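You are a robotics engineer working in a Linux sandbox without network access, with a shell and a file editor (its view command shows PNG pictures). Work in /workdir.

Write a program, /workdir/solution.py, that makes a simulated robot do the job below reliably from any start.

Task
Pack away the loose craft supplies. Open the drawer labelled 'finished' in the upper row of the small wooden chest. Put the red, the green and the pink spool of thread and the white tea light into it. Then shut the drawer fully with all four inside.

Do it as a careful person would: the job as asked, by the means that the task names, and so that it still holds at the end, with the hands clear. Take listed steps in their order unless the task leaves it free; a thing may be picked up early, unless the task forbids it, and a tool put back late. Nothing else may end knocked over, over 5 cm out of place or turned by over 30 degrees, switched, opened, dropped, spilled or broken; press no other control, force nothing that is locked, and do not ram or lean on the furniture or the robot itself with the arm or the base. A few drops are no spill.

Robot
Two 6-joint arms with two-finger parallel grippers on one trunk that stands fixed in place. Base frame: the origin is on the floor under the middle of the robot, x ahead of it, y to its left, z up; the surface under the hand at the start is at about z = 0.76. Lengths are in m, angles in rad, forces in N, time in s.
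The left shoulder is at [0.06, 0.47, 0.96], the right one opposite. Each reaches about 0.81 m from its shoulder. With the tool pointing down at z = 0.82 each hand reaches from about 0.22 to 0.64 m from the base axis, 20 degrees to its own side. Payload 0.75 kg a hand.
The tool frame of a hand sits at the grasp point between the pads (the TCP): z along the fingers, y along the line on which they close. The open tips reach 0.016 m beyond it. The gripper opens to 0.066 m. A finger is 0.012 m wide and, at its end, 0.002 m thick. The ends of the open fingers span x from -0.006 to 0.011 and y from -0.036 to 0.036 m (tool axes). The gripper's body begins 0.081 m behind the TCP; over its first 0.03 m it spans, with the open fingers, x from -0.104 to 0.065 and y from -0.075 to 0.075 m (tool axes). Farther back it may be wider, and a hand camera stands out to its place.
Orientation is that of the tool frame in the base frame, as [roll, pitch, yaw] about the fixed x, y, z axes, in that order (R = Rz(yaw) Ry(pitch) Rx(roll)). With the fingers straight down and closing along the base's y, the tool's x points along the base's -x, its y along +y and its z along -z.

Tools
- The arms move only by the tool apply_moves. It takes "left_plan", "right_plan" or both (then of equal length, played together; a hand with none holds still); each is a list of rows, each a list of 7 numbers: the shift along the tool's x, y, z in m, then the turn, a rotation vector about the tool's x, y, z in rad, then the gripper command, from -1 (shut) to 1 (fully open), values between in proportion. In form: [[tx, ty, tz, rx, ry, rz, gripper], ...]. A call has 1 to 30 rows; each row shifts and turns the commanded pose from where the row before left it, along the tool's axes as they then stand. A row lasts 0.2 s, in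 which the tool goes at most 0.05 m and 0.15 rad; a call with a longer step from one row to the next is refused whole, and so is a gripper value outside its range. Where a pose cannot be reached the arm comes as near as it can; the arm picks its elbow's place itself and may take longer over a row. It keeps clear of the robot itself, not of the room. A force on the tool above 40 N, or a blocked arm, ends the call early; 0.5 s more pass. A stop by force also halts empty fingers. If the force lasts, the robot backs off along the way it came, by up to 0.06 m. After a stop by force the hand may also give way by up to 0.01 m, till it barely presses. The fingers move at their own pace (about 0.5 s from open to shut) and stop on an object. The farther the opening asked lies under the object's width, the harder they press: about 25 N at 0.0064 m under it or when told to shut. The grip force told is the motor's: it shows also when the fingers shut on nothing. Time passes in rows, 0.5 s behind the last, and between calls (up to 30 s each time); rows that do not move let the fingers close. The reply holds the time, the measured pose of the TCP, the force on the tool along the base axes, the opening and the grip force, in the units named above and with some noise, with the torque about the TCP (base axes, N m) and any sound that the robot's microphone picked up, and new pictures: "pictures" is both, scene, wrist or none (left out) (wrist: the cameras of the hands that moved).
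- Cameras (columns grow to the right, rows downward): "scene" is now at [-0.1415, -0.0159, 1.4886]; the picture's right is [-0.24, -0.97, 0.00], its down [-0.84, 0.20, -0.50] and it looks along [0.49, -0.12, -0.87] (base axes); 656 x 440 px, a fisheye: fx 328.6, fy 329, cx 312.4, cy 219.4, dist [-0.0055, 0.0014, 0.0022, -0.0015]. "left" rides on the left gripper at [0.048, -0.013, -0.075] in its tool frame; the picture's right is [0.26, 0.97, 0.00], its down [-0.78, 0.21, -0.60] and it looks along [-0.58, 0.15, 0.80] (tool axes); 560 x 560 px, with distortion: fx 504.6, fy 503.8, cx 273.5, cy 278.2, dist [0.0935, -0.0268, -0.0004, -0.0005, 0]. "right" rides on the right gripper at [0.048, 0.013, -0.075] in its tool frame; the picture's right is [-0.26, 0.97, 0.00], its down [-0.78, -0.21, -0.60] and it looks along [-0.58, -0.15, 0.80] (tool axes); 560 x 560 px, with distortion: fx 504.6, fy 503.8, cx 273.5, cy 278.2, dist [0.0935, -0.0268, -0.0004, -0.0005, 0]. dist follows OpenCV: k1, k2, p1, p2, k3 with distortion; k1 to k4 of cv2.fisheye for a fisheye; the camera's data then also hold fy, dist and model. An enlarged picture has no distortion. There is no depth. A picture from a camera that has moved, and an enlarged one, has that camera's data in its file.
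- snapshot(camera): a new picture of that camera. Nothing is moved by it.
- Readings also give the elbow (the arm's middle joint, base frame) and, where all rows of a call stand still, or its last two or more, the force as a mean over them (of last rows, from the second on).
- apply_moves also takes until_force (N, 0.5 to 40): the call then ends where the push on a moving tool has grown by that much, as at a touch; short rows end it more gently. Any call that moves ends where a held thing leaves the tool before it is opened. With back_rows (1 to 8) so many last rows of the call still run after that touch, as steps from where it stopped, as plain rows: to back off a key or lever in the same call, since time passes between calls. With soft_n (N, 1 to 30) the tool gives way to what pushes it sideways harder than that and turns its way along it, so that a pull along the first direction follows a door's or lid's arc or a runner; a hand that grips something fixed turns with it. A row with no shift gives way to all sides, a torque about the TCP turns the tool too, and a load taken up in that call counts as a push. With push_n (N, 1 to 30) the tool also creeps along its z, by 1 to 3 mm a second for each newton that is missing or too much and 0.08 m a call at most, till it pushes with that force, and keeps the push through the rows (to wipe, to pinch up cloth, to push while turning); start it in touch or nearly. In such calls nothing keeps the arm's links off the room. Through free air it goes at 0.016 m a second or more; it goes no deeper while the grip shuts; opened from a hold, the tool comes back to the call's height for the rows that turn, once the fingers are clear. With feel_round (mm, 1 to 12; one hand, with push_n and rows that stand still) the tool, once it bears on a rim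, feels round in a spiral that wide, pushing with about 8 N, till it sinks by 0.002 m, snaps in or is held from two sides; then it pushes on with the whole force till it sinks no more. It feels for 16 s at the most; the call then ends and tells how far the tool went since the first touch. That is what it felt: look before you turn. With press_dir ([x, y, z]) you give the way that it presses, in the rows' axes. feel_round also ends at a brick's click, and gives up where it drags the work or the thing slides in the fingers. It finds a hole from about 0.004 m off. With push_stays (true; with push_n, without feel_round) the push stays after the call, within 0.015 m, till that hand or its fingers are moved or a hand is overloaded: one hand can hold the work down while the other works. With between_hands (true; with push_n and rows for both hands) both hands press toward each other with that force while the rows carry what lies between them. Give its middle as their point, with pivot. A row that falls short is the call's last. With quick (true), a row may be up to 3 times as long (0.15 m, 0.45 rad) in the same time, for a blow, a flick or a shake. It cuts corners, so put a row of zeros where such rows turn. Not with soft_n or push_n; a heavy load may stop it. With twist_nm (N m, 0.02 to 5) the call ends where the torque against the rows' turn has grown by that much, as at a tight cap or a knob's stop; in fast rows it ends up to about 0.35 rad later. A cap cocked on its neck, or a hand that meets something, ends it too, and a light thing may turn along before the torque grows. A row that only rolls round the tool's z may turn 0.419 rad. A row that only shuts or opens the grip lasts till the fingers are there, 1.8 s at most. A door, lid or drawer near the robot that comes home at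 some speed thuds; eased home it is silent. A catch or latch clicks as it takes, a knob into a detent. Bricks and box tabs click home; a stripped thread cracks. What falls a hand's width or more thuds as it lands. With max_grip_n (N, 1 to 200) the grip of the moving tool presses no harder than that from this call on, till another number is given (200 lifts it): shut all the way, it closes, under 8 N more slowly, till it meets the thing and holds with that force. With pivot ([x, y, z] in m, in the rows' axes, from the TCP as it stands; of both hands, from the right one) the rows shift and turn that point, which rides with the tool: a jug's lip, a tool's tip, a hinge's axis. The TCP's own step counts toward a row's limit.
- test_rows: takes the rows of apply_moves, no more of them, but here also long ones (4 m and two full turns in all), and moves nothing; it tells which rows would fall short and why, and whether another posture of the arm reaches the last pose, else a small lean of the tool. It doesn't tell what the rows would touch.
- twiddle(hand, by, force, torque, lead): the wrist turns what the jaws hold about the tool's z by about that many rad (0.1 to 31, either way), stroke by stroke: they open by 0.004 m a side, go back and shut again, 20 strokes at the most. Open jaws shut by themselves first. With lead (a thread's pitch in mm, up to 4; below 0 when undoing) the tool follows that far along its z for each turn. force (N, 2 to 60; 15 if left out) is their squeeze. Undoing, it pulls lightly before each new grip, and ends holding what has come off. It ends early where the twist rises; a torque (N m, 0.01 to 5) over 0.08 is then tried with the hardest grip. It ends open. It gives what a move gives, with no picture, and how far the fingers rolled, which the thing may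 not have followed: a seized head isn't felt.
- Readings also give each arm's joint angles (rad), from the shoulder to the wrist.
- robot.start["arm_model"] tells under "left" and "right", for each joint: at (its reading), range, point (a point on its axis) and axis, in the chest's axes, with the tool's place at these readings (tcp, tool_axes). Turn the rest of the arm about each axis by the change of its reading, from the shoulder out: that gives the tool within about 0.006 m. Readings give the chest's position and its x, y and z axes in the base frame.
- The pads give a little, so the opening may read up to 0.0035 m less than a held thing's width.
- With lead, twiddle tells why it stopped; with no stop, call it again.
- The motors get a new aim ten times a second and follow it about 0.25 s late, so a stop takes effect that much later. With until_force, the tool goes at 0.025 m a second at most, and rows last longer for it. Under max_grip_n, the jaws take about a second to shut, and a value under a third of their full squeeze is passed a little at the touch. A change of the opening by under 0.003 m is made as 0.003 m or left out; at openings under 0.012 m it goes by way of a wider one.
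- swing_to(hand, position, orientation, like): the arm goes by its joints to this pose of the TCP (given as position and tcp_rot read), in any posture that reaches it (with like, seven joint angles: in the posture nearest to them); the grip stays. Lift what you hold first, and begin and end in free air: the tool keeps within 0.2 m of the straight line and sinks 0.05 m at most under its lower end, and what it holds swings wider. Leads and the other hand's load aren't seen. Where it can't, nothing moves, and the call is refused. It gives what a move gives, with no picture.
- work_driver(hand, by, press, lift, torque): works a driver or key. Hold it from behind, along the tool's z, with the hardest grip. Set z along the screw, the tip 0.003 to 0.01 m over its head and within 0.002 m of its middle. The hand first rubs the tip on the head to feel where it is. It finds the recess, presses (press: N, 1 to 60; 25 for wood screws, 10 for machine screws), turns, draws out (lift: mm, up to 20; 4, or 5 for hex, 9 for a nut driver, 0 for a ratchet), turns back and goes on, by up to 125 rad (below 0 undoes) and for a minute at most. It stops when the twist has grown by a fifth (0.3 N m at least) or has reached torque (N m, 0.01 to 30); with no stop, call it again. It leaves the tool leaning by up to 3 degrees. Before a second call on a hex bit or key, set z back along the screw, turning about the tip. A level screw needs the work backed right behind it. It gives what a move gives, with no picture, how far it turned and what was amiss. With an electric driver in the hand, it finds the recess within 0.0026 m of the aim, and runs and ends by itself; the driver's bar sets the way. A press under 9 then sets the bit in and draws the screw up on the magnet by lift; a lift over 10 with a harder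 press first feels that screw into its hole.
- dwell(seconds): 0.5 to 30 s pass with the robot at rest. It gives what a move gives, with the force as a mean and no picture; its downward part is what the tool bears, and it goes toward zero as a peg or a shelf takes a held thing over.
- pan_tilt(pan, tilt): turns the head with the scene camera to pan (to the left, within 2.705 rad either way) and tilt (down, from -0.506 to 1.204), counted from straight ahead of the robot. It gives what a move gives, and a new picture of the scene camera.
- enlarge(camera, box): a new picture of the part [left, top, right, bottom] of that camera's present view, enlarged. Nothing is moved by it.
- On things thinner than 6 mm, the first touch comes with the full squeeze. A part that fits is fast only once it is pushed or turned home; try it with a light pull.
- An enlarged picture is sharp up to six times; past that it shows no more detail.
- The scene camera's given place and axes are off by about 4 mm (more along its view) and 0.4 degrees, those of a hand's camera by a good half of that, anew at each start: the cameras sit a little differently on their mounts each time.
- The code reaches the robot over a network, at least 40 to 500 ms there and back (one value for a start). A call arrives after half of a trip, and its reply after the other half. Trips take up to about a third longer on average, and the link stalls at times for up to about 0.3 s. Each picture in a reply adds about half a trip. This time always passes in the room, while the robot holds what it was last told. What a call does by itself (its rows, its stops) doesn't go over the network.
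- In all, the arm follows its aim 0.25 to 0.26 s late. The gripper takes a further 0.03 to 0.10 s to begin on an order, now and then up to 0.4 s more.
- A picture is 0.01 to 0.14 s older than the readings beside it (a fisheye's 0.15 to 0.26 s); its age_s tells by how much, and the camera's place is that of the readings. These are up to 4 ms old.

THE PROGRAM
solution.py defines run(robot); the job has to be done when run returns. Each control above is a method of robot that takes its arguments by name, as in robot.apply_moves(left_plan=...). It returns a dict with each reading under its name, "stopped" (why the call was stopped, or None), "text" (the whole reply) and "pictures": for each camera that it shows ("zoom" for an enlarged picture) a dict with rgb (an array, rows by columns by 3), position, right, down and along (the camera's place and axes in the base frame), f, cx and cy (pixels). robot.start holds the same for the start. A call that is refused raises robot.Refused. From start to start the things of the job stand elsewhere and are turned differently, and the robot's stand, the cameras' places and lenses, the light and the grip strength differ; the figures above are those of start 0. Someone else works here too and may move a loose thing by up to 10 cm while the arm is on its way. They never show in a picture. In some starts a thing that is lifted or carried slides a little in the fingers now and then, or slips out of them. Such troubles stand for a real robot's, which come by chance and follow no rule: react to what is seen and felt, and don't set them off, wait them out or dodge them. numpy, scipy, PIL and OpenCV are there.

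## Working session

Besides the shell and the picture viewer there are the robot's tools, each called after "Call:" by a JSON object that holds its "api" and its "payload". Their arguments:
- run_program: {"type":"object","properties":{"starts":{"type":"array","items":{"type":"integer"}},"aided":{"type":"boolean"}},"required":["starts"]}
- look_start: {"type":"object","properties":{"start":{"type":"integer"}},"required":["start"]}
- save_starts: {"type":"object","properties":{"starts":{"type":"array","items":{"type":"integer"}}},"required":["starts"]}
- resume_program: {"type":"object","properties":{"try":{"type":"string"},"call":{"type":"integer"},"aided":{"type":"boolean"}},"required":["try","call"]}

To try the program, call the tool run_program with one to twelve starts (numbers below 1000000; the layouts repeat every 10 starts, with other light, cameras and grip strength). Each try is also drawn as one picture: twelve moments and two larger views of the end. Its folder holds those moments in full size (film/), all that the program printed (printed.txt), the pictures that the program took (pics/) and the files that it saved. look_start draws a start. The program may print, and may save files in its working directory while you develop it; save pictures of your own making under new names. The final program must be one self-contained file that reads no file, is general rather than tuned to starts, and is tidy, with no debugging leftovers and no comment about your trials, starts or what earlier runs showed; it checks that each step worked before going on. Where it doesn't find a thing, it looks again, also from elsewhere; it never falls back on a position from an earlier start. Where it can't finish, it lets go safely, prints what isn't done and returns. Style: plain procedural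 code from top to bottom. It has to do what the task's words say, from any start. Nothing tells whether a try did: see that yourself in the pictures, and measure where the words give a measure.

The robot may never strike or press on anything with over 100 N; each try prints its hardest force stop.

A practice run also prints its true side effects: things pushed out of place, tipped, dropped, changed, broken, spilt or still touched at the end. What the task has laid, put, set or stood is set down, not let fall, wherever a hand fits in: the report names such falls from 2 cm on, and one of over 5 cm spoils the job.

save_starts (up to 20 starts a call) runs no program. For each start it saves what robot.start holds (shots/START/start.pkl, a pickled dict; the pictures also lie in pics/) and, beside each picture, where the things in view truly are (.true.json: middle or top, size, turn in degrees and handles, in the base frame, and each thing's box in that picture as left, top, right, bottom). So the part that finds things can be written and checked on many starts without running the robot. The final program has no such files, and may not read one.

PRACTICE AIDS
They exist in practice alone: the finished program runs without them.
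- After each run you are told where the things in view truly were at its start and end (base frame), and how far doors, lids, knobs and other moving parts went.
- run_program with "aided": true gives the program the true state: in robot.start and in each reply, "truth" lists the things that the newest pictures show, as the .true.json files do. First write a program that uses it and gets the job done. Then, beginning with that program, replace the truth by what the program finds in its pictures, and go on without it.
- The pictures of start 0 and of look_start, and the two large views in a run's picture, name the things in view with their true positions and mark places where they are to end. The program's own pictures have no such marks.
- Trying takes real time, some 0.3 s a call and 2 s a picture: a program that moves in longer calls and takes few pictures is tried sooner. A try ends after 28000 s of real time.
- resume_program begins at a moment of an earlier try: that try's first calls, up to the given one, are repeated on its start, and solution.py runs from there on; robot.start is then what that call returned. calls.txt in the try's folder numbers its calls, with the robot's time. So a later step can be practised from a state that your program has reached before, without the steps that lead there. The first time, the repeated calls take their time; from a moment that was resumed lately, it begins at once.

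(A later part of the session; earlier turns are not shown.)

```bash
cd /workdir; wc -l src/*.py; ls runs | tail -30
```

```text
  317 src/1_head.py
  429 src/2_vision.py
  258 src/3_plan.py
  404 src/4_steps.py
   48 src/9_run.py
 1456 total
016_start400
016_start411
016_start422
016_start433
016_start444
016_start455
017_start320
017_start323
017_start326
017_start327
017_start329
018_start300
018_start302
018_start304
018_start306
018_start314
018_start331
018_start337
018_start338
019_start0
020_start340
020_start341
020_start342
020_start343
020_start344
020_start345
020_start346
020_start347
020_start348
020_start349
```

```bash
cd /workdir; cat src/1_head.py src/2_vision.py
```

```text
"""Open the drawer labelled 'finished', put three spools and a tea light into it, and shut it.

The head camera finds the chest and the things. The hand cameras measure the arms' errors
against the chest's labels and knobs, aim each grasp and watch what is held. A pose is a
pair: the true position and the true orientation of a tool in the base frame.
"""
import contextlib
import itertools

import cv2
import numpy as np
from scipy.spatial.transform import Rotation

UP = np.array([0.0, 0.0, 1.0])
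TABLE = 0.76
TRUNK_FRONT, TRUNK_TOP = 0.18, 0.84
SIDE = {'left': 1, 'right': -1}
OTHER = {'left': 'right', 'right': 'left'}

# The chest, in its own frame: the origin lies on the table under the middle of its front.
CELLS = np.array([[0.0, 0.128 * column, 0.096 * row] for row in (1, 0) for column in (-1, 0, 1)])
LABEL = np.array([-0.0080, 0.0, 0.0740])
LABEL_HALF = np.array([0.0, 0.0301, 0.00915])
KNOB = np.array([-0.0237, 0.0, 0.0389])
DRAWER_FLOOR = 0.015
DRAWER_TRAVEL = 0.12
DRAWER_SHUT = 0.0012

# The word on the label as it is written, at 0.6 mm a character.
WORD = [
    '.....##..........................###..............###..',
    '....####........................####..............###..',
    '...#####........................####.............####..',
    '...##.##.......................##.##.............####..',
    '...##.####..........##.........##.##.............####..',
    '..##.##.##..........##.........####.............#####..',
    '..####........................#####.............####...',
    '.######.........#.............####..............####...',
    '.########...##.###.##....##...#######..####...#####....',
    '.###...##..#######.##....##...#######.######.######....',
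    '.##..#.##..######..##...###...######..##.######.###....',
    '.##.##.##..###.##..##..#####..###.##..####..##..##.....',
    '.##.##.##.####.##.###.###.##..###.##..###...##..##.....',
    '.##.##.######..#########..######..################.....',
    '.##.##.######..########.########...###.###########.....',
    '.##.##...................##............................',
    '.##.##.................................................',
    '.#####.................................................',
    '..###..................................................',
    '..###..................................................',
]

# The things: radius, height, and how far above their middle they are gripped.
TEA_LIGHT = 'white tea light'
THINGS = {'red spool': (0.014, 0.043, 0.012), 'green spool': (0.014, 0.043, 0.012),
          'pink spool': (0.014, 0.043, 0.012), TEA_LIGHT: (0.019, 0.0155, 0.007)}

# Berths in the drawer, for the left hand: x, y, the height over the floor, and the hand's yaw, tilt and lean.
# The first four are filled from the back; the others serve when something is in their way.
BERTHS = [(0.127, -0.005, 0.0, 0.0, 0.78, 0.05), (0.097, 0.004, 0.0, -0.1, 0.52, 0.0),
          (0.080, -0.034, 0.0, -1.35, 0.48, -0.1), (0.052, 0.0, 0.0, 0.0, 0.3, 0.05),
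          (0.062, 0.028, 0.0, -1.4, 0.0, 0.0), (0.034, 0.018, 0.0, -0.9, 0.1, 0.0),
          (0.060, 0.0, 0.018, 0.0, 0.4, 0.0), (0.060, 0.0, 0.036, 0.0, 0.4, 0.0)]

# The hand: the point between the pads that takes a thing, and the wrist's longest reach.
PADS = np.array([0.002, 0.0, 0.008])
FULL_GAP = 0.066
LEAST_HOLD = 0.011
REACH = 0.591

# All that is measured together lies in one vector with one covariance.
JOINT_ERRORS = {'left': slice(0, 6), 'right': slice(9, 15)}
ARM_SHIFT = {'left': slice(6, 9), 'right': slice(15, 18)}
HEAD_ERROR = slice(18, 24)
CHEST = slice(24, 28)
DRAWN_OUT = slice(28, 34)
LOOK_ERROR = slice(34, 40)
ARM_DOUBT = [0.012, 0.012, 0.012, 0.04, 0.035, 0.06, 0.005, 0.005, 0.005]
LOOK_DOUBT = [0.003] * 3 + [0.0005] * 3
DOUBT = np.array(ARM_DOUBT * 2 + [0.007] * 3 + [0.004, 0.004, 0.006] + [0.02, 0.02, 0.003, 0.03]
                 + [0.001] * 6 + LOOK_DOUBT)


# Geometry

def unit(v):
    return v / np.maximum(np.linalg.norm(v, axis=-1, keepdims=True), 1e-12)


def turn(vector):
    return Rotation.from_rotvec(vector).as_matrix()


def turn_between(first, second):
    return Rotation.from_matrix(second @ first.T).as_rotvec()


def attitude(yaw, tilt, lean=0.0):
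    """Fingers down, tilted outward along the heading yaw, the wrist leant to the left."""
    return Rotation.from_euler('ZYX', np.stack(np.broadcast_arrays(yaw, np.pi - tilt, lean), -1)).as_matrix()


def blend(start, goal, shares):
    """Poses on the straight way between two poses: an array of positions and one of orientations."""
    return start[0] + np.outer(shares, goal[0] - start[0]), turn(np.outer(shares, turn_between(start[1], goal[1]))) @ start[1]


def stacked(poses):
    return tuple(np.array(part) for part in zip(*poses))


def span(start, goal):
    """The length of a move, with a turn counted as the way that it takes the hand's body."""
    return max(np.linalg.norm(goal[0] - start[0]), 0.2 * np.linalg.norm(turn_between(start[1], goal[1])))


def chest_frame(state):
    return state[CHEST][:3], turn([0, 0, state[CHEST][3]])


def table_height(job):
    return job['state'][CHEST][2]


def drawn_out(job):
    return job['state'][DRAWN_OUT][job['drawer']]


def at_cell(job, points):
    """Points given from the middle of the lower front edge of the drawer's cell."""
    origin, axes = chest_frame(job['state'])
    return origin + (CELLS[job['drawer']] + points) @ axes.T


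def at_drawer(job, points):
    """Points that go with the drawer, given as they lie in the cell when it is shut."""
    return at_cell(job, points - np.array([drawn_out(job), 0, 0]))


def on_table(job, x, y):
    """A point of the table, given from the middle of the front of the drawer's cell."""
    return at_cell(job, [x, y, -CELLS[job['drawer']][2]])


def facing_chest(job, yaw, tilt, lean=0.0):
    return attitude(job['state'][CHEST][3] + yaw, tilt, lean)


def known_things(job):
    """The things on the table and those in the drawer, in the base frame."""
    axes = chest_frame(job['state'])[1]
    return job['things'] | {name: {'middle': at_drawer(job, thing['middle']), 'axis': axes @ thing['axis']}
                            for name, thing in job['stowed'].items()}


def thing_points(name, thing, margin=0.0):
    radius, height, _ = THINGS[name]
    spoke = np.linalg.svd(thing['axis'][None])[2][1] * (radius + margin)
    ring = turn(np.outer(np.arange(16) * np.pi / 8, thing['axis'])) @ spoke
    return np.vstack([thing['middle'] + ring + share * (height / 2 + margin) * thing['axis'] for share in np.linspace(-1, 1, 5)])


# The arms

def describe_arm(start, hand):
    model = start['arm_model'][hand]
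    joints = [i for i, axis in enumerate(model['axis']) if any(axis)]
    lift = np.array(start['chest position'])
    return {'joints': joints, 'zero': np.array(model['at'])[joints],
            'axes': unit(np.array(model['axis'])[joints]), 'points': np.array(model['point'])[joints] + lift,
            'tcp': np.array(model['tcp']) + lift, 'tool': Rotation.from_matrix(np.array(model['tool_axes']).T).as_matrix(),
            'slack': np.zeros(6), 'grip': 1.0, 'mount': np.zeros(3), 'measured': False, 'load': None}


def take_readings(job, reply):
    for hand in SIDE:
        arm = job[hand]
        arm['angles'] = np.array(reply[hand + '_joint angles'])[arm['joints']]
        arm['gap'] = reply[hand + '_opening']


def chain(arm, angles):
    """The tool's position and orientation at these joint angles, and its Jacobian."""
    axes, points = np.empty((6, 3)), np.empty((6, 3))
    rotation, shift = np.eye(3), np.zeros(3)
    for i, step in enumerate(turn(arm['axes'] * (angles - arm['zero'])[:, None])):
        axes[i], points[i] = rotation @ arm['axes'][i], rotation @ arm['points'][i] + shift
        rotation = rotation @ step
        shift = points[i] - rotation @ arm['points'][i]
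    position = rotation @ arm['tcp'] + shift
    return position, rotation @ arm['tool'], np.hstack([np.cross(axes, position - points), 0.2 * axes]).T


def true_pose(job, hand, angles=None, state=None):
    state = job['state'] if state is None else state
    angles = job[hand]['angles'] if angles is None else angles
    position, rotation, _ = chain(job[hand], angles + state[JOINT_ERRORS[hand]])
    return position + state[ARM_SHIFT[hand]], rotation


def joint_angles(job, hand, pose, guess):
    """The readings at which the tool truly has this pose, or None."""
    errors, angles = job['state'][JOINT_ERRORS[hand]], guess.copy()
    for _ in range(25):
        position, rotation, jacobian = chain(job[hand], angles + errors)
        miss = np.r_[pose[0] - job['state'][ARM_SHIFT[hand]] - position, 0.2 * turn_between(rotation, pose[1])]
        if np.abs(miss).max() < 5e-5:
            return angles
        step = np.linalg.solve(jacobian.T @ jacobian + 1e-6 * np.eye(6), jacobian.T @ miss)
        angles += step / max(1.0, np.abs(step).max() / 0.4)
    return None


def wrist_offset(job, hand, poses):
    return poses[0] - 0.2 * poses[1][..., 2] - job[hand]['points'][1] - job['state'][ARM_SHIFT[hand]]


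def stretch(job, hand, poses):
    """The distance from shoulder to wrist that the motors read at these poses."""
    length = np.linalg.norm(wrist_offset(job, hand, poses), axis=-1)
    bend = 2 * np.arccos(np.minimum(length / 0.606, 1.0)) - job['state'][JOINT_ERRORS[hand]][2]
    return np.maximum(length - 0.005, 0.606 * np.cos(bend / 2))


def in_reach(job, hand, poses, longest=REACH):
    """Whether the arm takes these poses with a bent elbow and a bent wrist."""
    wrist, along, length = wrist_offset(job, hand, poses), poses[1][..., 2], stretch(job, hand, poses)
    slope = (np.arcsin(unit(wrist)[..., 2]) - np.arccos(np.minimum(length / 0.606, 1.0)))[..., None]
    ahead = unit(wrist * [1, 1, 0])
    forearm, left = ahead * np.cos(slope) + UP * np.sin(slope), np.cross(UP, ahead)
    straight, sideways, flex = [np.sum(along * way, -1) for way in (forearm, left, np.cross(left, forearm))]
    return (length > 0.2) & (length < longest) & (flex > -0.3 * np.abs(sideways)) & (straight > -0.58) & (straight < 0.97)


def aim(arm, angles, slack):
    """The command that holds the joints at these angles; slack is their place in the friction band."""
    position, rotation, _ = chain(arm, angles)
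    lever = np.sum((position - 0.2 * rotation[:, 2] - arm['points'][1])[:2] ** 2)
    band = np.array([0.002, 0.009 + 0.042 * lever, 0.007, 0.003, 0.005, 0.003])
    sag = np.array([0.0, 0.008 - 0.077 * lever, 0.0, 0.0, 0.0, 0.0])
    return chain(arm, angles + sag + band * slack)[:2]


def send(job, hand, rows, **options):
    reply = job['robot'].apply_moves(**{hand + '_plan': [[float(x) for x in row] for row in rows]}, **options)
    take_readings(job, reply)
    return reply


def move(job, hand, goal, step=0.024):
    """Go straight to the pose, leading each joint by its friction. False if the move was cut short."""
    arm, start = job[hand], true_pose(job, hand)
    count = int(np.clip(np.ceil(1.3 * span(start, goal) / step), 1, 27))
    even = np.arange(1, count + 1) / count
    angles, slack = arm['angles'], arm['slack']
    command, rows = aim(arm, angles, slack), []
    before = angles, slack  #dev
    for pose in zip(*blend(start, goal, even - 0.1 * np.sin(2 * np.pi * even) / np.pi)):
        following = joint_angles(job, hand, pose, angles)
        if following is None:
            note('no angles', pose[0])  #dev
            break
        angles, slack = following, np.clip(slack + (following - angles) / 0.0015, -1, 1)
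        target = aim(arm, angles, slack)
        parts = int(np.ceil(span(command, target) / 0.028 + 1e-6))
        for part in zip(*blend(command, target, np.arange(1, parts + 1) / parts)):
            rows.append([*command[1].T @ (part[0] - command[0]), *command[1].T @ turn_between(command[1], part[1]), arm['grip']])
            command = part
    arm['slack'] = slack
    for first in range(0, len(rows), 30):
        reply = send(job, hand, rows[first:first + 30])
        if reply['stopped']:
            note('stopped', reply['stopped'], reply[hand + '_ft_force'])  #dev
            arm['slack'] = np.zeros(6)
            send(job, hand, [[0] * 6 + [arm['grip']]] * 3)
            return False
    note_move(job, hand, goal, reply if rows else None, before, (angles, slack))  #dev
    return following is not None


def miss(job, hand, goal):
    return span(true_pose(job, hand), goal)


def settle(job, hand, goal, within=0.0015, step=0.01):
    """Move to the pose and correct by the readings. False if the hand is held up or loses its load."""
    loaded, last = holding(job, hand), np.zeros(3)
    for _ in range(4):
        move(job, hand, goal, step)
        position, rotation = true_pose(job, hand)
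        short = goal[0] - position
        if loaded and not holding(job, hand) or min(np.linalg.norm(short), last @ unit(short)) > 0.0055:
            return False
        if np.linalg.norm(short * [1, 1, 0.7]) < within and np.linalg.norm(turn_between(rotation, goal[1])) < 0.025:
            break
        last = short
    return True


def holding(job, hand):
    """Whether the fingers still stand on the load; a lost load is forgotten."""
    arm = job[hand]
    if arm['load'] and arm['gap'] < LEAST_HOLD:
        print('The', arm['load']['name'], 'slipped out of the fingers.')
        arm['load'] = None
    return arm['load'] is not None


def set_gap(job, hand, gap):
    job[hand]['grip'] = float(np.clip(2 * gap / FULL_GAP - 1, -1, 1))
    send(job, hand, [[0] * 6 + [job[hand]['grip']]] * 2)


def squeeze(job, hand, force):
    job[hand]['grip'] = -1.0
    send(job, hand, [[0] * 6 + [-1.0]] * 3, max_grip_n=force)
    return job[hand]['gap']


# Pictures

def make_view(picture):
    """A picture's camera, and its colours measured from those of the wood."""
    rgb = cv2.GaussianBlur(picture['rgb'].astype(np.float32), (0, 0), 1.0) + 4
    red, green, blue = np.moveaxis(np.log(rgb), 2, 0)
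    warm, cool = red - green, blue - green
    wood = (cool < -0.2) & (cool > -0.7) & (warm > -0.05) & (warm < 0.5) & (rgb[..., 1] > 70) & (rgb[..., 0] < 250)
    if wood.sum() < 2000:
        wood = rgb[..., 1] >= np.median(rgb[..., 1])
    warm, cool = warm - np.median(warm[wood]), cool - np.median(cool[wood])
    return {'eye': np.array(picture['position']), 'axes': np.column_stack([picture[k] for k in ('right', 'down', 'along')]),
            'focus': np.array([picture['f'], picture.get('fy', picture['f'])]), 'centre': np.array([picture['cx'], picture['cy']]),
            'lens': picture.get('dist', [0.0] * 4), 'fisheye': picture.get('model') == 'fisheye', 'hand': None,
            'rgb': picture['rgb'],  #dev
            'paleness': cool, 'redness': warm + 0.45 * cool, 'blue': blue.copy(), 'light': green - np.median(green[wood]),
            'hidden': np.zeros(green.shape, np.float32)}


def project(view, points):
    local = (points - view['eye']) @ view['axes']
    flat = local[..., :2] / np.maximum(local[..., 2:], 0.01)
    square, lens = np.sum(flat * flat, -1, keepdims=True), view['lens']
< truncated lines 343-474 >
...round(shift * 1000, 1), share)  #dev
    if share > 0.6:
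        arm['mount'], arm['measured'], view['eye'] = shift, True, view['eye'] + shift
        mask_fingers(view, arm['gap'])


# The chest

def front_outlines(state, eye):
    """The outlines of the six labels and the six knobs as seen from the eye, and their signs."""
    origin, axes = chest_frame(state)
    fronts = CELLS - np.outer(state[DRAWN_OUT], [1, 0, 0])
    label, label_signs = polygon(LABEL_HALF * [[0, -1, -1], [0, 1, -1], [0, 1, 1], [0, -1, 1]], (11, 5, 11, 5))
    sight = unit(fronts + KNOB - (eye - origin) @ axes)
    across = unit(np.cross(sight, UP))
    angles = np.linspace(0, 2 * np.pi, 32, endpoint=False)[:, None]
    normals = across[:, None] * np.cos(angles) + np.cross(sight, across)[:, None] * np.sin(angles)
    knobs = KNOB + 0.0045 * normals + 0.0052 * unit(normals * [0, 1, 1]) + 0.0006 * np.tanh(normals * [8, 0, 0])
    loops = np.concatenate([fronts[:, None] + LABEL + label, fronts[:, None] + knobs])
    return origin + loops @ axes.T, np.vstack([np.tile(label_signs, (6, 1)), -1.0 * (normals[..., 0] < 0.25)])


def front_pixels(job, view, state):
    view = corrected(job, view, state)
    return project(view, front_outlines(state, view['eye'])[0])


def drawer_shade(job, view, out, length):
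    """The part of the picture that is filled by this length of the drawer, counted from its face."""
    shade = np.zeros_like(view['hidden'])
    corners = itertools.product((-0.009 - out, length - out), (-0.061, 0.061), (0.007, 0.097))
    cover(shade, project(view, at_cell(job, np.array(list(corners)))))
    return shade


def front_signs(job, view, state):
    """The signs of the front's outlines, without the points that the open drawer hides."""
    view = corrected(job, view, state)
    points, signs = front_outlines(state, view['eye'])
    out = 0.0 if job['drawer'] is None else state[DRAWN_OUT][job['drawer']]
    if out > 0.01:
        shade = drawer_shade(job, view, out, out)
        others = np.arange(12) % 6 != job['drawer']
        signs[others] *= sample(shade, project(view, points))[others] < 0.5
    return signs


def front_contrast(view, loops, signs):
    normals = outward(loops)
    size = np.sum((loops - loops.mean(-2, keepdims=True)) * normals, -1).min(-1)[..., None, None]
    inner, outer = [(loops + share * size * normals)[..., ::2, :] for share in (-0.4, 0.5)]
    return inner.reshape(*loops.shape[:-3], -1, 2), outer.reshape(*loops.shape[:-3], -1, 2), signs[:, ::2].ravel()


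def fit_front(job, view, guess, least_hits=60):
    """Measure the chest's front in this view, from a guess of the state, and learn from it."""
    def outline(state):
        return front_pixels(job, view, state)

    known = job['state'], job['covariance']
    state = fit_outline(view, view['paleness'], outline, front_signs(job, view, guess), *known, (16, 10, 6), 0.05, guess)[0]
    state, covariance, hits, share = fit_outline(view, view['blue'], outline, front_signs(job, view, state), *known, (5, 3, 3), 0.06, state)
    note('front', view['hand'], hits, round(share, 2), 'look', np.round(state[LOOK_ERROR] / LOOK_DOUBT, 1), 'out', np.round(state[DRAWN_OUT] * 1000, 1))  #dev
    if hits < least_hits or share < 0.7:
        return False
    state[LOOK_ERROR], covariance[LOOK_ERROR], covariance[:, LOOK_ERROR] = 0, 0, 0
    covariance[LOOK_ERROR, LOOK_ERROR] = np.diag(np.square(LOOK_DOUBT))
    job['state'], job['covariance'] = state, (covariance + covariance.T) / 2
    return True


def measure_front(job, view):
    """Search a hand camera's view for the chest's front, shifted and rolled, then fit it."""
    hand, state = view['hand'], job['state']
    doubt = np.sqrt(np.diag(job['covariance'])[JOINT_ERRORS[hand]][5])
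    grid = np.arange(-20, 21) * (4.0 if doubt > 0.03 else 2.0)
    shifts = np.stack(np.meshgrid(grid, grid), -1).reshape(-1, 1, 2)
    signs, best = front_signs(job, view, state), (-np.inf,)
    for roll in np.arange(-6, 7) * 0.03 if doubt > 0.03 else [0.0]:
        guess = state.copy()
        guess[JOINT_ERRORS[hand]][5] += roll
        loops = front_pixels(job, view, guess)
        inner, outer, used = front_contrast(view, loops, signs)
        scores = contrast(view, view['paleness'], inner + shifts, outer + shifts, used, 0.2)
        if scores.max() > best[0]:
            best = scores.max(), guess, loops + shifts[np.argmax(scores)]
    _, guess, wanted = best
    visible = (sample(view['hidden'], wanted, 1.0) < 0.01) & (signs != 0)
    if visible.sum() < 40:
        return False
    root, pixels = np.linalg.cholesky(job['covariance']), front_pixels(job, view, guess)[visible]
    slopes = np.stack([(front_pixels(job, view, guess + 0.01 * e)[visible] - pixels).ravel() / 0.01 for e in root.T], 1)
    change = np.linalg.solve(slopes.T @ slopes + 400 * np.eye(len(root)), slopes.T @ (wanted[visible] - pixels).ravel())
    return fit_front(job, view, guess + root @ change)


def search_front(job, view, state, xs, ys, yaws):
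    """Of these places of the chest, the one at which its labels and knobs stand out most."""
    seen, state, best = corrected(job, view), state.copy(), (-np.inf,)
    for x, yaw in itertools.product(xs, yaws):
        state[CHEST] = x, 0.0, table_height(job), yaw
        points, signs = front_outlines(state, seen['eye'] - [0, np.mean(ys), 0])
        loops = project(seen, points[None, :, ::2] + np.outer(ys, [0, 1, 0])[:, None, None])
        scores = contrast(view, view['paleness'], *front_contrast(view, loops, signs[:, ::2]), 0.2)
        if scores.max() > best[0]:
            best = scores.max(), (x, ys[np.argmax(scores)], table_height(job), yaw)
    return best[1]


def find_chest(job):
    """Search the table for the six labels and knobs, looking in several directions if need be."""
    for pan in (0.05, 0.45, -0.35):
        aim_head(job, pan, 0.85)
        middle = job['head']['eye'][:2] + 0.6 * np.array([np.cos(pan), np.sin(pan)])
        view = head_view(job, [*middle, TABLE + 0.05], 170)
        places = np.arange(0.42, 0.68, 0.006), middle[1] + np.arange(-0.36, 0.36, 0.006), np.arange(-3, 4) * 0.07
        job['state'][CHEST] = search_front(job, view, job['state'], *places)
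        if fit_front(job, head_view(job, job['state'][CHEST][:3] + 0.09 * UP, 75), job['state'], 160):
            return
    raise RuntimeError('the chest of drawers was not found')


def doubt_chest(job, out, spread):
    """Allow for the chest having been nudged by about spread, and for its drawer standing about out."""
    i, doubt = DRAWN_OUT.start + job['drawer'], np.zeros(len(DOUBT))
    job['state'][i], job['covariance'][i], job['covariance'][:, i] = out, 0, 0
    doubt[CHEST], doubt[i] = (spread, spread, 0, 4 * spread), 0.005
    job['covariance'] += np.diag(doubt ** 2)


def measure_drawer(job):
    """Measure with the head camera where the chest stands now and how far the drawer is out."""
    view = head_view(job, at_cell(job, [-0.04, -0.8 * CELLS[job['drawer']][1], -0.01]), 90)
    for spread in (0.001, 0.015):
        state, outs, scores = job['state'].copy(), np.arange(0, DRAWER_TRAVEL + 0.004, 0.002), []
        if spread > 0.001:
            x, y, _, yaw = state[CHEST]
            grid = np.arange(-15, 16) * 0.004
            state[CHEST] = search_front(job, view, state, x + grid, y + grid, yaw + 5 * grid[::2])
        own = np.arange(12) % 6 == job['drawer']
        signs = front_outlines(state, view['eye'])[1][own]
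        for out in outs:
            state[DRAWN_OUT][job['drawer']] = out
            scores.append(contrast(view, view['paleness'], *front_contrast(view, front_pixels(job, view, state)[own], signs), 0.2))
        state[DRAWN_OUT][job['drawer']] = outs[np.argmax(scores)]
        doubt_chest(job, outs[np.argmax(scores)], spread)
        if max(scores) > 1.0 and fit_front(job, view, state, 140):
            return
    raise RuntimeError('the drawer could not be made out')


def read_labels(job):
    """Choose the drawer of the upper row whose label reads 'finished'."""
    word = np.array([[letter == '#' for letter in line] for line in WORD], np.float32)
    word = cv2.GaussianBlur(word, (0, 0), 0.8)
    y, z = np.meshgrid(np.arange(0.028, -0.028, -0.0006), np.arange(0.0084, -0.0085, -0.0006))
    origin, axes = chest_frame(job['state'])
    likeness = []
    for cell in CELLS[:3]:
        view = corrected(job, head_view(job, origin + axes @ (cell + LABEL), 55))
        label = origin + (cell + LABEL + np.stack([0 * y, y, z], -1)) @ axes.T
        ink = -sample(view['light'], project(view, label))
        note_ink(ink)  #dev
        likeness.append(cv2.matchTemplate(ink, word, cv2.TM_CCOEFF_NORMED).max())
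    note('labels', np.round(likeness, 2))  #dev
    if max(likeness) < 0.72:
        raise RuntimeError("no drawer of the upper row reads 'finished'")
    job['drawer'] = int(np.argmax(likeness))


# The things

def thing_outline(name, middle, axis, eye):
    """The outline of a tea light's wax or of a spool's visible thread, and its signs."""
    if name == TEA_LIGHT:
        shape, signs = np.c_[np.linspace(0, 2 * np.pi, 44, endpoint=False), np.full(44, 0.0073), np.full(44, 0.019)], np.ones(44)
    else:
        parts = [((-1.2, -0.016, 0.0125), (1.2, -0.016, 0.0125), 12), ((1.47, -0.015, 0.0125), (1.47, 0.005, 0.0125), 10),
                 ((0.95, 0.016, 0.014), (-0.95, 0.016, 0.014), 12), ((-1.47, 0.005, 0.0125), (-1.47, -0.015, 0.0125), 10)]
        shape = np.vstack([np.linspace(a, b, n) for a, b, n in parts])
        signs = np.concatenate([np.r_[0, np.ones(n - 2), 0] for _, _, n in parts])
    sight = eye - middle
    axis = axis * np.where(np.sum(axis * sight, -1, keepdims=True) < 0, -1, 1)
    across = unit(np.cross(axis, sight))[..., None, :]
    axis, (angle, along, radius) = axis[..., None, :], shape.T[..., None]
    return middle[..., None, :] + along * axis + radius * (np.cos(angle) * np.cross(across, axis) + np.sin(angle) * across), signs


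def likeness_to(view, name):
    """For each pixel, from 0 to 1, how much its colour is the thing's."""
    def rise(values, low, high):
        return np.clip((values - low) / (high - low), 0, 1)

    def near(values):
        return cv2.dilate(cv2.blur(values, (3, 3)), np.ones((9, 9)), iterations=3 if view['hand'] else 1)

    redness, paleness = view['redness'], view['paleness']
    if name == TEA_LIGHT:
        return rise(paleness, 0.0, 0.26) * rise(-np.abs(redness), -0.3, -0.15) * rise(view['light'], -1.3, -0.8)
    if name == 'green spool':
        return rise(-redness, 0.08, 0.5)
    near_red = near(rise(cv2.blur(redness - 0.6 * paleness, (5, 5) if view['hand'] else (1, 1)), 0.56, 0.72))
    if name == 'red spool':
        return rise(redness, 0.1, 0.6) * near_red
    return rise(redness, 0.08, 0.42) * near(rise(redness, 0.2, 0.4) * rise(paleness, 0.0, 0.12)) * (1 - near_red)


def fit_thing(view, name, likeness, middle, axis, doubt, width):
    """Fit a thing's middle and axis; doubt gives their spreads, 3 for each."""
    def outline(x):
        return project(view, thing_outline(name, x[:3], turn(x[3:]) @ axis, view['eye'])[0])

    signs = thing_outline(name, middle, axis, view['eye'])[1]
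    ranges = [max(share * width, 3.0) for share in (1, 0.6, 0.35, 0.25)]
    x, _, hits, share = fit_outline(view, likeness, outline, signs, np.r_[middle, 0, 0, 0], np.diag(np.square(doubt)), ranges, 0.12)
    loop = outline(x)
    inner, outer = [loop.mean(0) + scale * (loop - loop.mean(0)) for scale in (0.6, 1.35)]
    filled = contrast(view, likeness, inner, outer, signs, 1.0) * share / max(hits, 1)
    return {'middle': x[:3], 'axis': turn(x[3:]) @ axis, 'hits': hits, 'share': share, 'filled': filled}


def best_match(view, name, likeness, middles, axes, doubts):
    """Try the thing at all these places, and fit the likeliest few. None if none of them fits well."""
    points, signs = thing_outline(name, middles, axes, view['eye'])
    loops = project(view, points[:, signs > 0][:, ::2])
    centres = loops.mean(1, keepdims=True)
    scores = contrast(view, likeness, centres + 0.75 * (loops - centres), centres + 1.3 * (loops - centres), 1.0, 0.7)
    fits = []
    for _ in range(4):
        i = np.argmax(scores)
        if scores[i] < 3:
            break
        width = 0.005 * view['focus'][0] / np.linalg.norm(middles[i] - view['eye'])
        fits.append(fit_thing(view, name, likeness, middles[i], axes[i], doubts[i], width))
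        scores[(np.linalg.norm(middles - middles[i], axis=1) < 0.015) & (np.abs(axes @ axes[i]) > 0.8)] = 0
    note_match(view, name, fits)  #dev
    fits = [fit for fit in fits if fit['share'] > 0.7 and fit['hits'] >= 16]
    return max(fits, key=lambda fit: fit['hits'] * fit['share']) if fits else None


def find_thing(job, view, name, around, within, floor):
    """Look for a thing that stands or lies on a surface of this height, near a point."""
    view, (radius, height, _) = dict(corrected(job, view), hidden=view['hidden'].copy()), THINGS[name]
    for other, thing in known_things(job).items():
        if other != name and np.linalg.norm(thing['middle'] - view['eye']) < np.linalg.norm(around - view['eye']) + max(within):
            cover(view['hidden'], project(view, thing_points(other, thing, 0.001)))
    likeness = likeness_to(view, name)
    x, y = [around[i] + np.arange(-within[i], within[i], 0.003) for i in (0, 1)]
    places = np.stack(np.meshgrid(x, y, [floor]), -1).reshape(-1, 3)
    ways = [(UP, height / 2, [0.004, 0.004, 0.002, 0.01, 0.01, 0.01])]
    if name != TEA_LIGHT:
        ways += [(turn([0, 0, yaw])[:, 0], radius, [0.004, 0.004, 0.002, 0.01, 0.01, 0.3]) for yaw in np.arange(8) * np.pi / 8]
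    size = int(0.016 * view['focus'][0] / max(np.linalg.norm(around - view['eye']), 0.1))
    likely = cv2.dilate(cv2.blur(likeness, (size // 3 + 1,) * 2), np.ones((size, size)))
    tries = [(middle, axis, doubt) for axis, lift, doubt in ways
             for middle in (places + lift * UP)[sample(likely, project(view, places + lift * UP)[:, None])[:, 0] > 0.45]]
    return best_match(view, name, likeness, *map(np.array, zip(*tries))) if tries else None


def find_on_table(job, view, name, around, within):
    """Look for a thing on the table, passing over the drawer and what is in it."""
    shade = drawer_shade(job, corrected(job, view), drawn_out(job), drawn_out(job))
    thing = find_thing(job, dict(view, hidden=view['hidden'] + shade), name, around, within, table_height(job))
    return thing if thing and thing['share'] + thing['filled'] > 1.35 else None


def behind_face(job, view, point):
    """The view with the drawer's face masked, if that stands between the camera and the point."""
    seen = corrected(job, view)
    face = at_drawer(job, [-0.004, 0, 0.094])
    if seen['eye'][0] < face[0] < point[0] and point[2] < face[2] < seen['eye'][2]:
        return dict(view, hidden=view['hidden'] + drawer_shade(job, seen, drawn_out(job), 0.001))
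    return view
```

```bash
cd /workdir; cat src/3_plan.py
```

```text
# Room for the hand

def frame_points(first, second):
    """Points along the edges of a block between two sections, each (x from, x to, y from, y to, z)."""
    ends = [np.array([(x0, y0, z), (x1, y0, z), (x1, y1, z), (x0, y1, z)]) for x0, x1, y0, y1, z in (first, second)]
    edges = [*zip(*ends), *zip(ends[0], np.roll(ends[0], 1, 0))]
    return np.vstack([np.linspace(a, b, int(np.linalg.norm(b - a) / 0.007) + 2) for a, b in edges])


def hand_points(hand, gap, load=None):
    """Points on the fingers, the rail, the cameras' mounts, the wrist and the load, in the tool frame."""
    def section(depth):
        return -0.002 - 0.37 * depth, 0.009 + 0.27 * depth, gap / 2, gap / 2 + 0.002 + 0.41 * depth, 0.016 - depth

    depths = (0.0, 0.02, 0.035, 0.05, 0.065, 0.07)
    finger = [frame_points(section(a), section(b)) for a, b in zip(depths, depths[1:])]
    finger.append(frame_points(section(0.07), (-0.02, 0.02, gap / 2, gap / 2 + 0.026, -0.075)))
    blocks = [(-0.022, 0.022, -0.075, 0.075, -0.075, -0.105), (0.038, 0.062, -0.023, -0.003, -0.071, -0.094),
              (-0.115, -0.063, -0.022, 0.022, -0.092, -0.135), (-0.035, 0.035, -0.035, 0.035, -0.13, -0.235)]
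    body = [frame_points((*block[:4], block[4]), (*block[:4], block[5])) for block in blocks]
    points = np.vstack(finger + [part * [1, -1, 1] for part in finger] + body) * [1, SIDE[hand], 1]
    return np.vstack([points, thing_points(load['name'], load)]) if load else points


def obstacles(job, without=None, out=None):
    """Table, trunk and chest as boxes (from and to in x, y, z) and the things as cylinders, in the chest's frame."""
    origin, axes = chest_frame(job['state'])
    outs = job['state'][DRAWN_OUT].copy()
    outs[job['drawer']] = outs[job['drawer']] if out is None else out
    x, y, z = CELLS[job['drawer']] - [outs[job['drawer']], 0, 0]
    boxes = [(-1, 1, -2, 2, -0.1, -0.006), (-1, TRUNK_FRONT - origin[0], -2, 2, 0, TRUNK_TOP - origin[2]),
             (0, 0.17, -0.196, y - 0.06, 0, 0.2), (0, 0.17, y + 0.06, 0.196, 0, 0.2),
             (0, 0.17, -0.196, 0.196, 0.192, 0.2), (0, 0.17, -0.196, 0.196, 0, z), (x, 0, y - 0.057, y + 0.057, z, z + 0.003),
             (x, x + 0.16, y + 0.052, y + 0.06, z, z + 0.067), (x, x + 0.16, y - 0.06, y - 0.052, z, z + 0.067),
             (x + 0.153, x + 0.17, y - 0.06, y + 0.06, z, z + 0.067)]
    for (_, y, z), x in zip(CELLS, -outs):
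        boxes += [(x - 0.008, x, y - 0.058, y + 0.058, z + 0.012, z + 0.094), (x - 0.03, x, y - 0.01, y + 0.01, z + 0.029, z + 0.049)]
    return np.array(boxes, np.float32), [(name, (thing['middle'] - origin) @ axes, thing['axis'] @ axes)
                                         for name, thing in known_things(job).items() if name != without]


def room(job, points, poses, solids, enough=0.03):
    """For each pose, the least distance from these points of the tool frame to the solids."""
    def distance(beyond):
        return (np.sqrt(np.sum(np.maximum(beyond, 0) ** 2, 0)) + np.minimum(beyond.max(0), 0)).min(1, initial=enough)

    def near(low, high):
        return placed[..., np.all((most > low - enough) & (least < high + enough), 1)]

    origin, axes = chest_frame(job['state'])
    placed = (axes.T @ poses[1]).astype(np.float32) @ points.T.astype(np.float32)
    placed = np.moveaxis(placed + ((poses[0] - origin) @ axes).astype(np.float32)[..., None], 1, 0)
    least, most = placed.min(1, initial=np.inf).T, placed.max(1, initial=-np.inf).T
    rooms = []
    for box in solids[0]:
        part = near(box[0::2], box[1::2])
        rooms.append(distance(np.maximum(box[0::2, None, None] - part, part - box[1::2, None, None])))
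    for name, middle, axis in solids[1]:
        part = near(middle - 0.025, middle + 0.025) - middle[:, None, None]
        along = np.tensordot(axis, part, 1)
        across = np.sqrt(np.maximum(np.sum(part ** 2, 0) - along ** 2, 0))
        rooms.append(distance(np.array([across - THINGS[name][0], np.abs(along) - THINGS[name][1] / 2])))
    return np.min(rooms, 0)


def route(job, hand, goal):
    """Poses that lead to the goal in straight moves with room all round, or None."""
    arm, start, solids = job[hand], true_pose(job, hand), obstacles(job)
    points = hand_points(hand, arm['gap'], arm['load'])
    tight = room(job, points, stacked([start, goal]), solids)

    def clear(first, second):
        poses = blend(first, second, np.linspace(0, 1, int(span(first, second) / 0.012) + 2))
        if not in_reach(job, hand, poses, REACH + 0.004)[1:-1].all():
            return False
        wanted = [least + 0.2 * np.linalg.norm(poses[0] - end[0], axis=1) for least, end in zip(tight, (start, goal))]
        return bool(np.all(room(job, points, poses, solids) > np.minimum(np.minimum(*wanted), 0.022) - 0.003))

    def grow(tree, stop):
        """Join the stop to the tree's root or to one of its nearest ends. Gives the way from the root, or None."""
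        for way in [tree[0]] + sorted(tree[1:], key=lambda way: span(way[-1], stop))[:3]:
            if clear(way[-1], stop):
                tree.append(way + [stop])
                return tree[-1]
        return None

    if clear(start, goal):
        return [goal]
    trees = [[start]], [[goal]]
    for spread in (0.05, 0.08):
        positions, rotations = blend(start, goal, np.clip(job['chance'].uniform(-0.3, 1.3, 500), 0, 1))
        stops = positions + job['chance'].normal([-0.03, 0, 0.03], spread, (500, 3)), turn(job['chance'].normal(0, 2.5 * spread, (500, 3))) @ rotations
        usable = (stops[0][:, 0] > 0.24) & in_reach(job, hand, stops) & (room(job, points, stops, solids) > 0.025)
        for stop in sorted(itertools.compress(zip(*stops), usable), key=lambda stop: span(start, stop) + span(stop, goal))[::2]:
            first, second = [grow(tree, stop) for tree in trees]
            if first and second:
                way, short = first + second[-2::-1], [0]
                while short[-1] < len(way) - 1:
                    short.append(next(i for i in range(len(way) - 1, 0, -1) if i == short[-1] + 1 or clear(way[short[-1]], way[i])))
                return [way[i] for i in short[1:]]
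    return None


def backed(poses, way):
    """The poses drawn back by this way in the tool's frame."""
    return poses[0] - poses[1] @ way, poses[1]


def approach(hand, poses):
    """A far and a near pose before a grasp, from which the hand's camera sees the place."""
    return backed(poses, [-0.022, 0.005 * SIDE[hand], 0.095]), backed(poses, [-0.007, 0.0, 0.04])


def open_gap(name):
    return 2 * THINGS[name][0] + 0.024


def plan_on_table(job, hand, name, point, tilts, offset=PADS, out=None, yaws=None):
    """The best pose that has offset (tool frame) at the point, or None. The first tilt is the one wanted."""
    bearing = np.arctan2(*(point - job[hand]['points'][1])[1::-1])
    yaws = np.arange(-9, 10) * 0.15 if yaws is None else (np.array(yaws) - bearing + np.pi) % (2 * np.pi) - np.pi
    yaw, tilt = [part.ravel() for part in np.meshgrid(yaws, tilts)]
    rotations = attitude(bearing + yaw, tilt)
    poses = point - rotations @ offset, rotations
    steps, points, solids = [poses, *approach(hand, poses)], hand_points(hand, open_gap(name)), obstacles(job, name, out)
    usable = np.all([in_reach(job, hand, step) for step in steps], 0) & (np.abs(yaw) < 2.0)
    if not usable.any():
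        return None
    rooms = np.min([room(job, points, step, solids, 0.015) for step in steps], 0)
    costs = 0.03 * np.abs(tilt - tilts[0]) + 0.003 * np.abs(yaw) + 0.1 * np.maximum(stretch(job, hand, poses) - 0.56, 0)
    costs += job['chance'].normal(0, 0.002 * job['misses'], len(costs))
    usable &= rooms >= 0.006
    best = np.argmax(rooms - costs + usable)
    return (poses[0][best], poses[1][best]) if usable[best] else None


def askew(load, rotations):
    return np.arccos(np.minimum(np.abs((rotations @ load['axis'])[..., 2]), 1.0))


def load_depth(load, rotations):
    """How far the load reaches below its middle."""
    radius, height, _ = THINGS[load['name']]
    return height / 2 * np.cos(askew(load, rotations)) + radius * np.sin(askew(load, rotations))


def loose_gap(name):
    return 2 * THINGS[name][0] + 0.006


def plan_in_drawer(job, hand, load, berth):
    """The poses that take the load from above the drawer to its berth, and the least room on that way.

    A setting is the load's x and y in the drawer, its height over the floor, and the hand's yaw, tilt and lean.
    The berth is chosen first, then the way out of it, step by step.
    """
    points, solids = hand_points(hand, loose_gap(load['name']), load), obstacles(job)
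    mirror = np.array([1, SIDE[hand], 1, SIDE[hand], 1, SIDE[hand]])

    def poses_of(settings):
        settings = settings * mirror
        rotations = facing_chest(job, *settings[:, 3:].T)
        middles = at_drawer(job, settings[:, :3] + np.outer(DRAWER_FLOOR + load_depth(load, rotations), UP))
        return middles - rotations @ load['middle'], rotations

    def improve(start, spread, weights, enough, rounds):
        best = start
        for share in 0.65 ** np.arange(rounds):
            settings = np.vstack([best, best + share * np.array(spread) * job['chance'].normal(size=(150, 6))])
            settings[:, 2] = np.maximum(settings[:, 2], 0)
            poses, costs = poses_of(settings), np.linalg.norm((settings - start) * weights, axis=1)
            rooms = room(job, points, poses, solids, enough) - np.maximum(stretch(job, hand, poses) - REACH + 0.002, 0)
            rooms -= 0.05 * ~in_reach(job, hand, poses, 1.0)
            if not way:
                costs += 0.04 * askew(load, poses[1]) ** 2
            elif start[2] < 0.025 and way[-1][0][2] < 0.015:
                costs += 1.5 * np.abs(np.sum((poses[0] - poses_of(way[0][0][None])[0]) * poses[1][..., 1], 1))
            i = np.argmax(rooms + 2 * np.minimum(rooms - 0.003, 0) - costs)
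            best = settings[i]
        return best, rooms[i]

    way = []
    way.append(improve(np.array(berth), [0.008, 0.008, 0.003, 0.15, 0.12, 0.08], [0.45, 0.25, 0.7, 0.003, 0.001, 0.003], 0.007, 8))
    while way[-1][0][2] < 0.068:
        setting = way[-1][0].copy()
        if setting[0] > 0.1 and setting[2] < 0.02:
            setting[0], setting[2], spread = setting[0] - 0.01, max(setting[2], 0.006), [0, 0.003, 0.002, 0.04, 0.07, 0.04]
        else:
            setting[2], spread = setting[2] + 0.012, [0.004, 0.003, 0, 0.04, 0.05, 0.04]
        way.append(improve(setting, spread, [0.2, 0.2, 0.2, 0.01, 0.01, 0.01], 0.01 + 0.1 * setting[2], 5))
    settings, rooms = stacked(way[::-1])
    note('  way', load['name'][:5], np.round(settings[-1], 3), np.round(settings[0], 2), np.round(rooms * 1000).astype(int))  #dev
    return list(zip(*poses_of(settings))), rooms.min()


def stands(thing):
    return abs(thing['axis'][2]) > 0.7


def grip_point(name, thing):
    return thing['middle'] + UP * (THINGS[name][2] if stands(thing) else 0.002)


def plan_grasp(job, hand, name, tilts, out=None):
    thing = job['things'][name]
    yaws = None if stands(thing) else np.arctan2(thing['axis'][1], thing['axis'][0]) + np.array([0, np.pi])
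    return plan_on_table(job, hand, name, grip_point(name, thing), tilts, out=out, yaws=yaws)


def load_of(name, thing, pose):
    """The thing in the frame of the tool that holds it."""
    return {'name': name, 'middle': pose[1].T @ (thing['middle'] - pose[0]) * [1, 0, 1], 'axis': unit(pose[1].T @ thing['axis'] * [1, 0, 1])}


def choose_berth(job, hand, name):
    """The first vacant berth that has good room for the thing, or else the roomiest."""
    rooms = {}
    for berth in BERTHS:
        place = [berth[0], berth[1] * SIDE[hand], berth[2]]
        if all(np.linalg.norm(thing['middle'] * [1, 1, 0] - place) > 0.015 for thing in job['stowed'].values()):
            axis = attitude(0.0, berth[4])[2]
            load = {'name': name, 'middle': PADS - THINGS[name][2] * axis, 'axis': axis}
            rooms[berth] = plan_in_drawer(job, hand, load, berth)[1]
            if rooms[berth] > 0.002:
                break
    return max(rooms, key=rooms.get)


def bare(job, point):
    """Whether the last survey shows nothing but wood round this point of the table."""
    view, grid = corrected(job, job['survey']), np.arange(-0.045, 0.046, 0.003)
    pixels = project(view, point + np.stack([*np.meshgrid(grid, grid), np.zeros((len(grid),) * 2)], -1))
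    odd = (np.abs(sample(view['redness'], pixels, 1.0)) > 0.15) | (sample(view['paleness'], pixels) > 0.2)
    return np.mean(odd | (sample(view['light'], pixels) < -0.7)) < 0.005


def plan_setting(job, hand, load, near):
    """The pose that sets the load on a bare place, upright if it can be, where the drawer's hand takes it well."""
    name, placer = load['name'], job['placer']
    tilt = np.arctan(load['axis'][0] / load['axis'][2])
    if not -0.98 < tilt < 1.1:
        tilt = (tilt % np.pi) - np.pi / 2
    tilt = np.clip(tilt, -0.7, 0.9)
    lift = load_depth(load, attitude(0.0, tilt))
    places = [on_table(job, x, SIDE[placer] * y) for x in np.arange(-0.26, -0.14, 0.025) for y in np.arange(-0.18, 0.3, 0.03)]
    others = [thing['middle'] for other, thing in job['things'].items() if other != name]
    fallback = None
    for place in sorted(places, key=lambda place: np.linalg.norm(place - near)):
        if all(np.linalg.norm(place - middle) > 0.085 for middle in others) and bare(job, place):
            setting = plan_on_table(job, hand, name, place + lift * UP, [tilt], load['middle'])
            point = place + (THINGS[name][1] / 2 + THINGS[name][2]) * UP
            taking = setting and plan_on_table(job, placer, name, point, [BERTHS[list(THINGS).index(name)][4]], out=DRAWER_TRAVEL)
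            if taking and stretch(job, placer, taking) < 0.565:
                return setting
            fallback = fallback or setting
    return fallback
```

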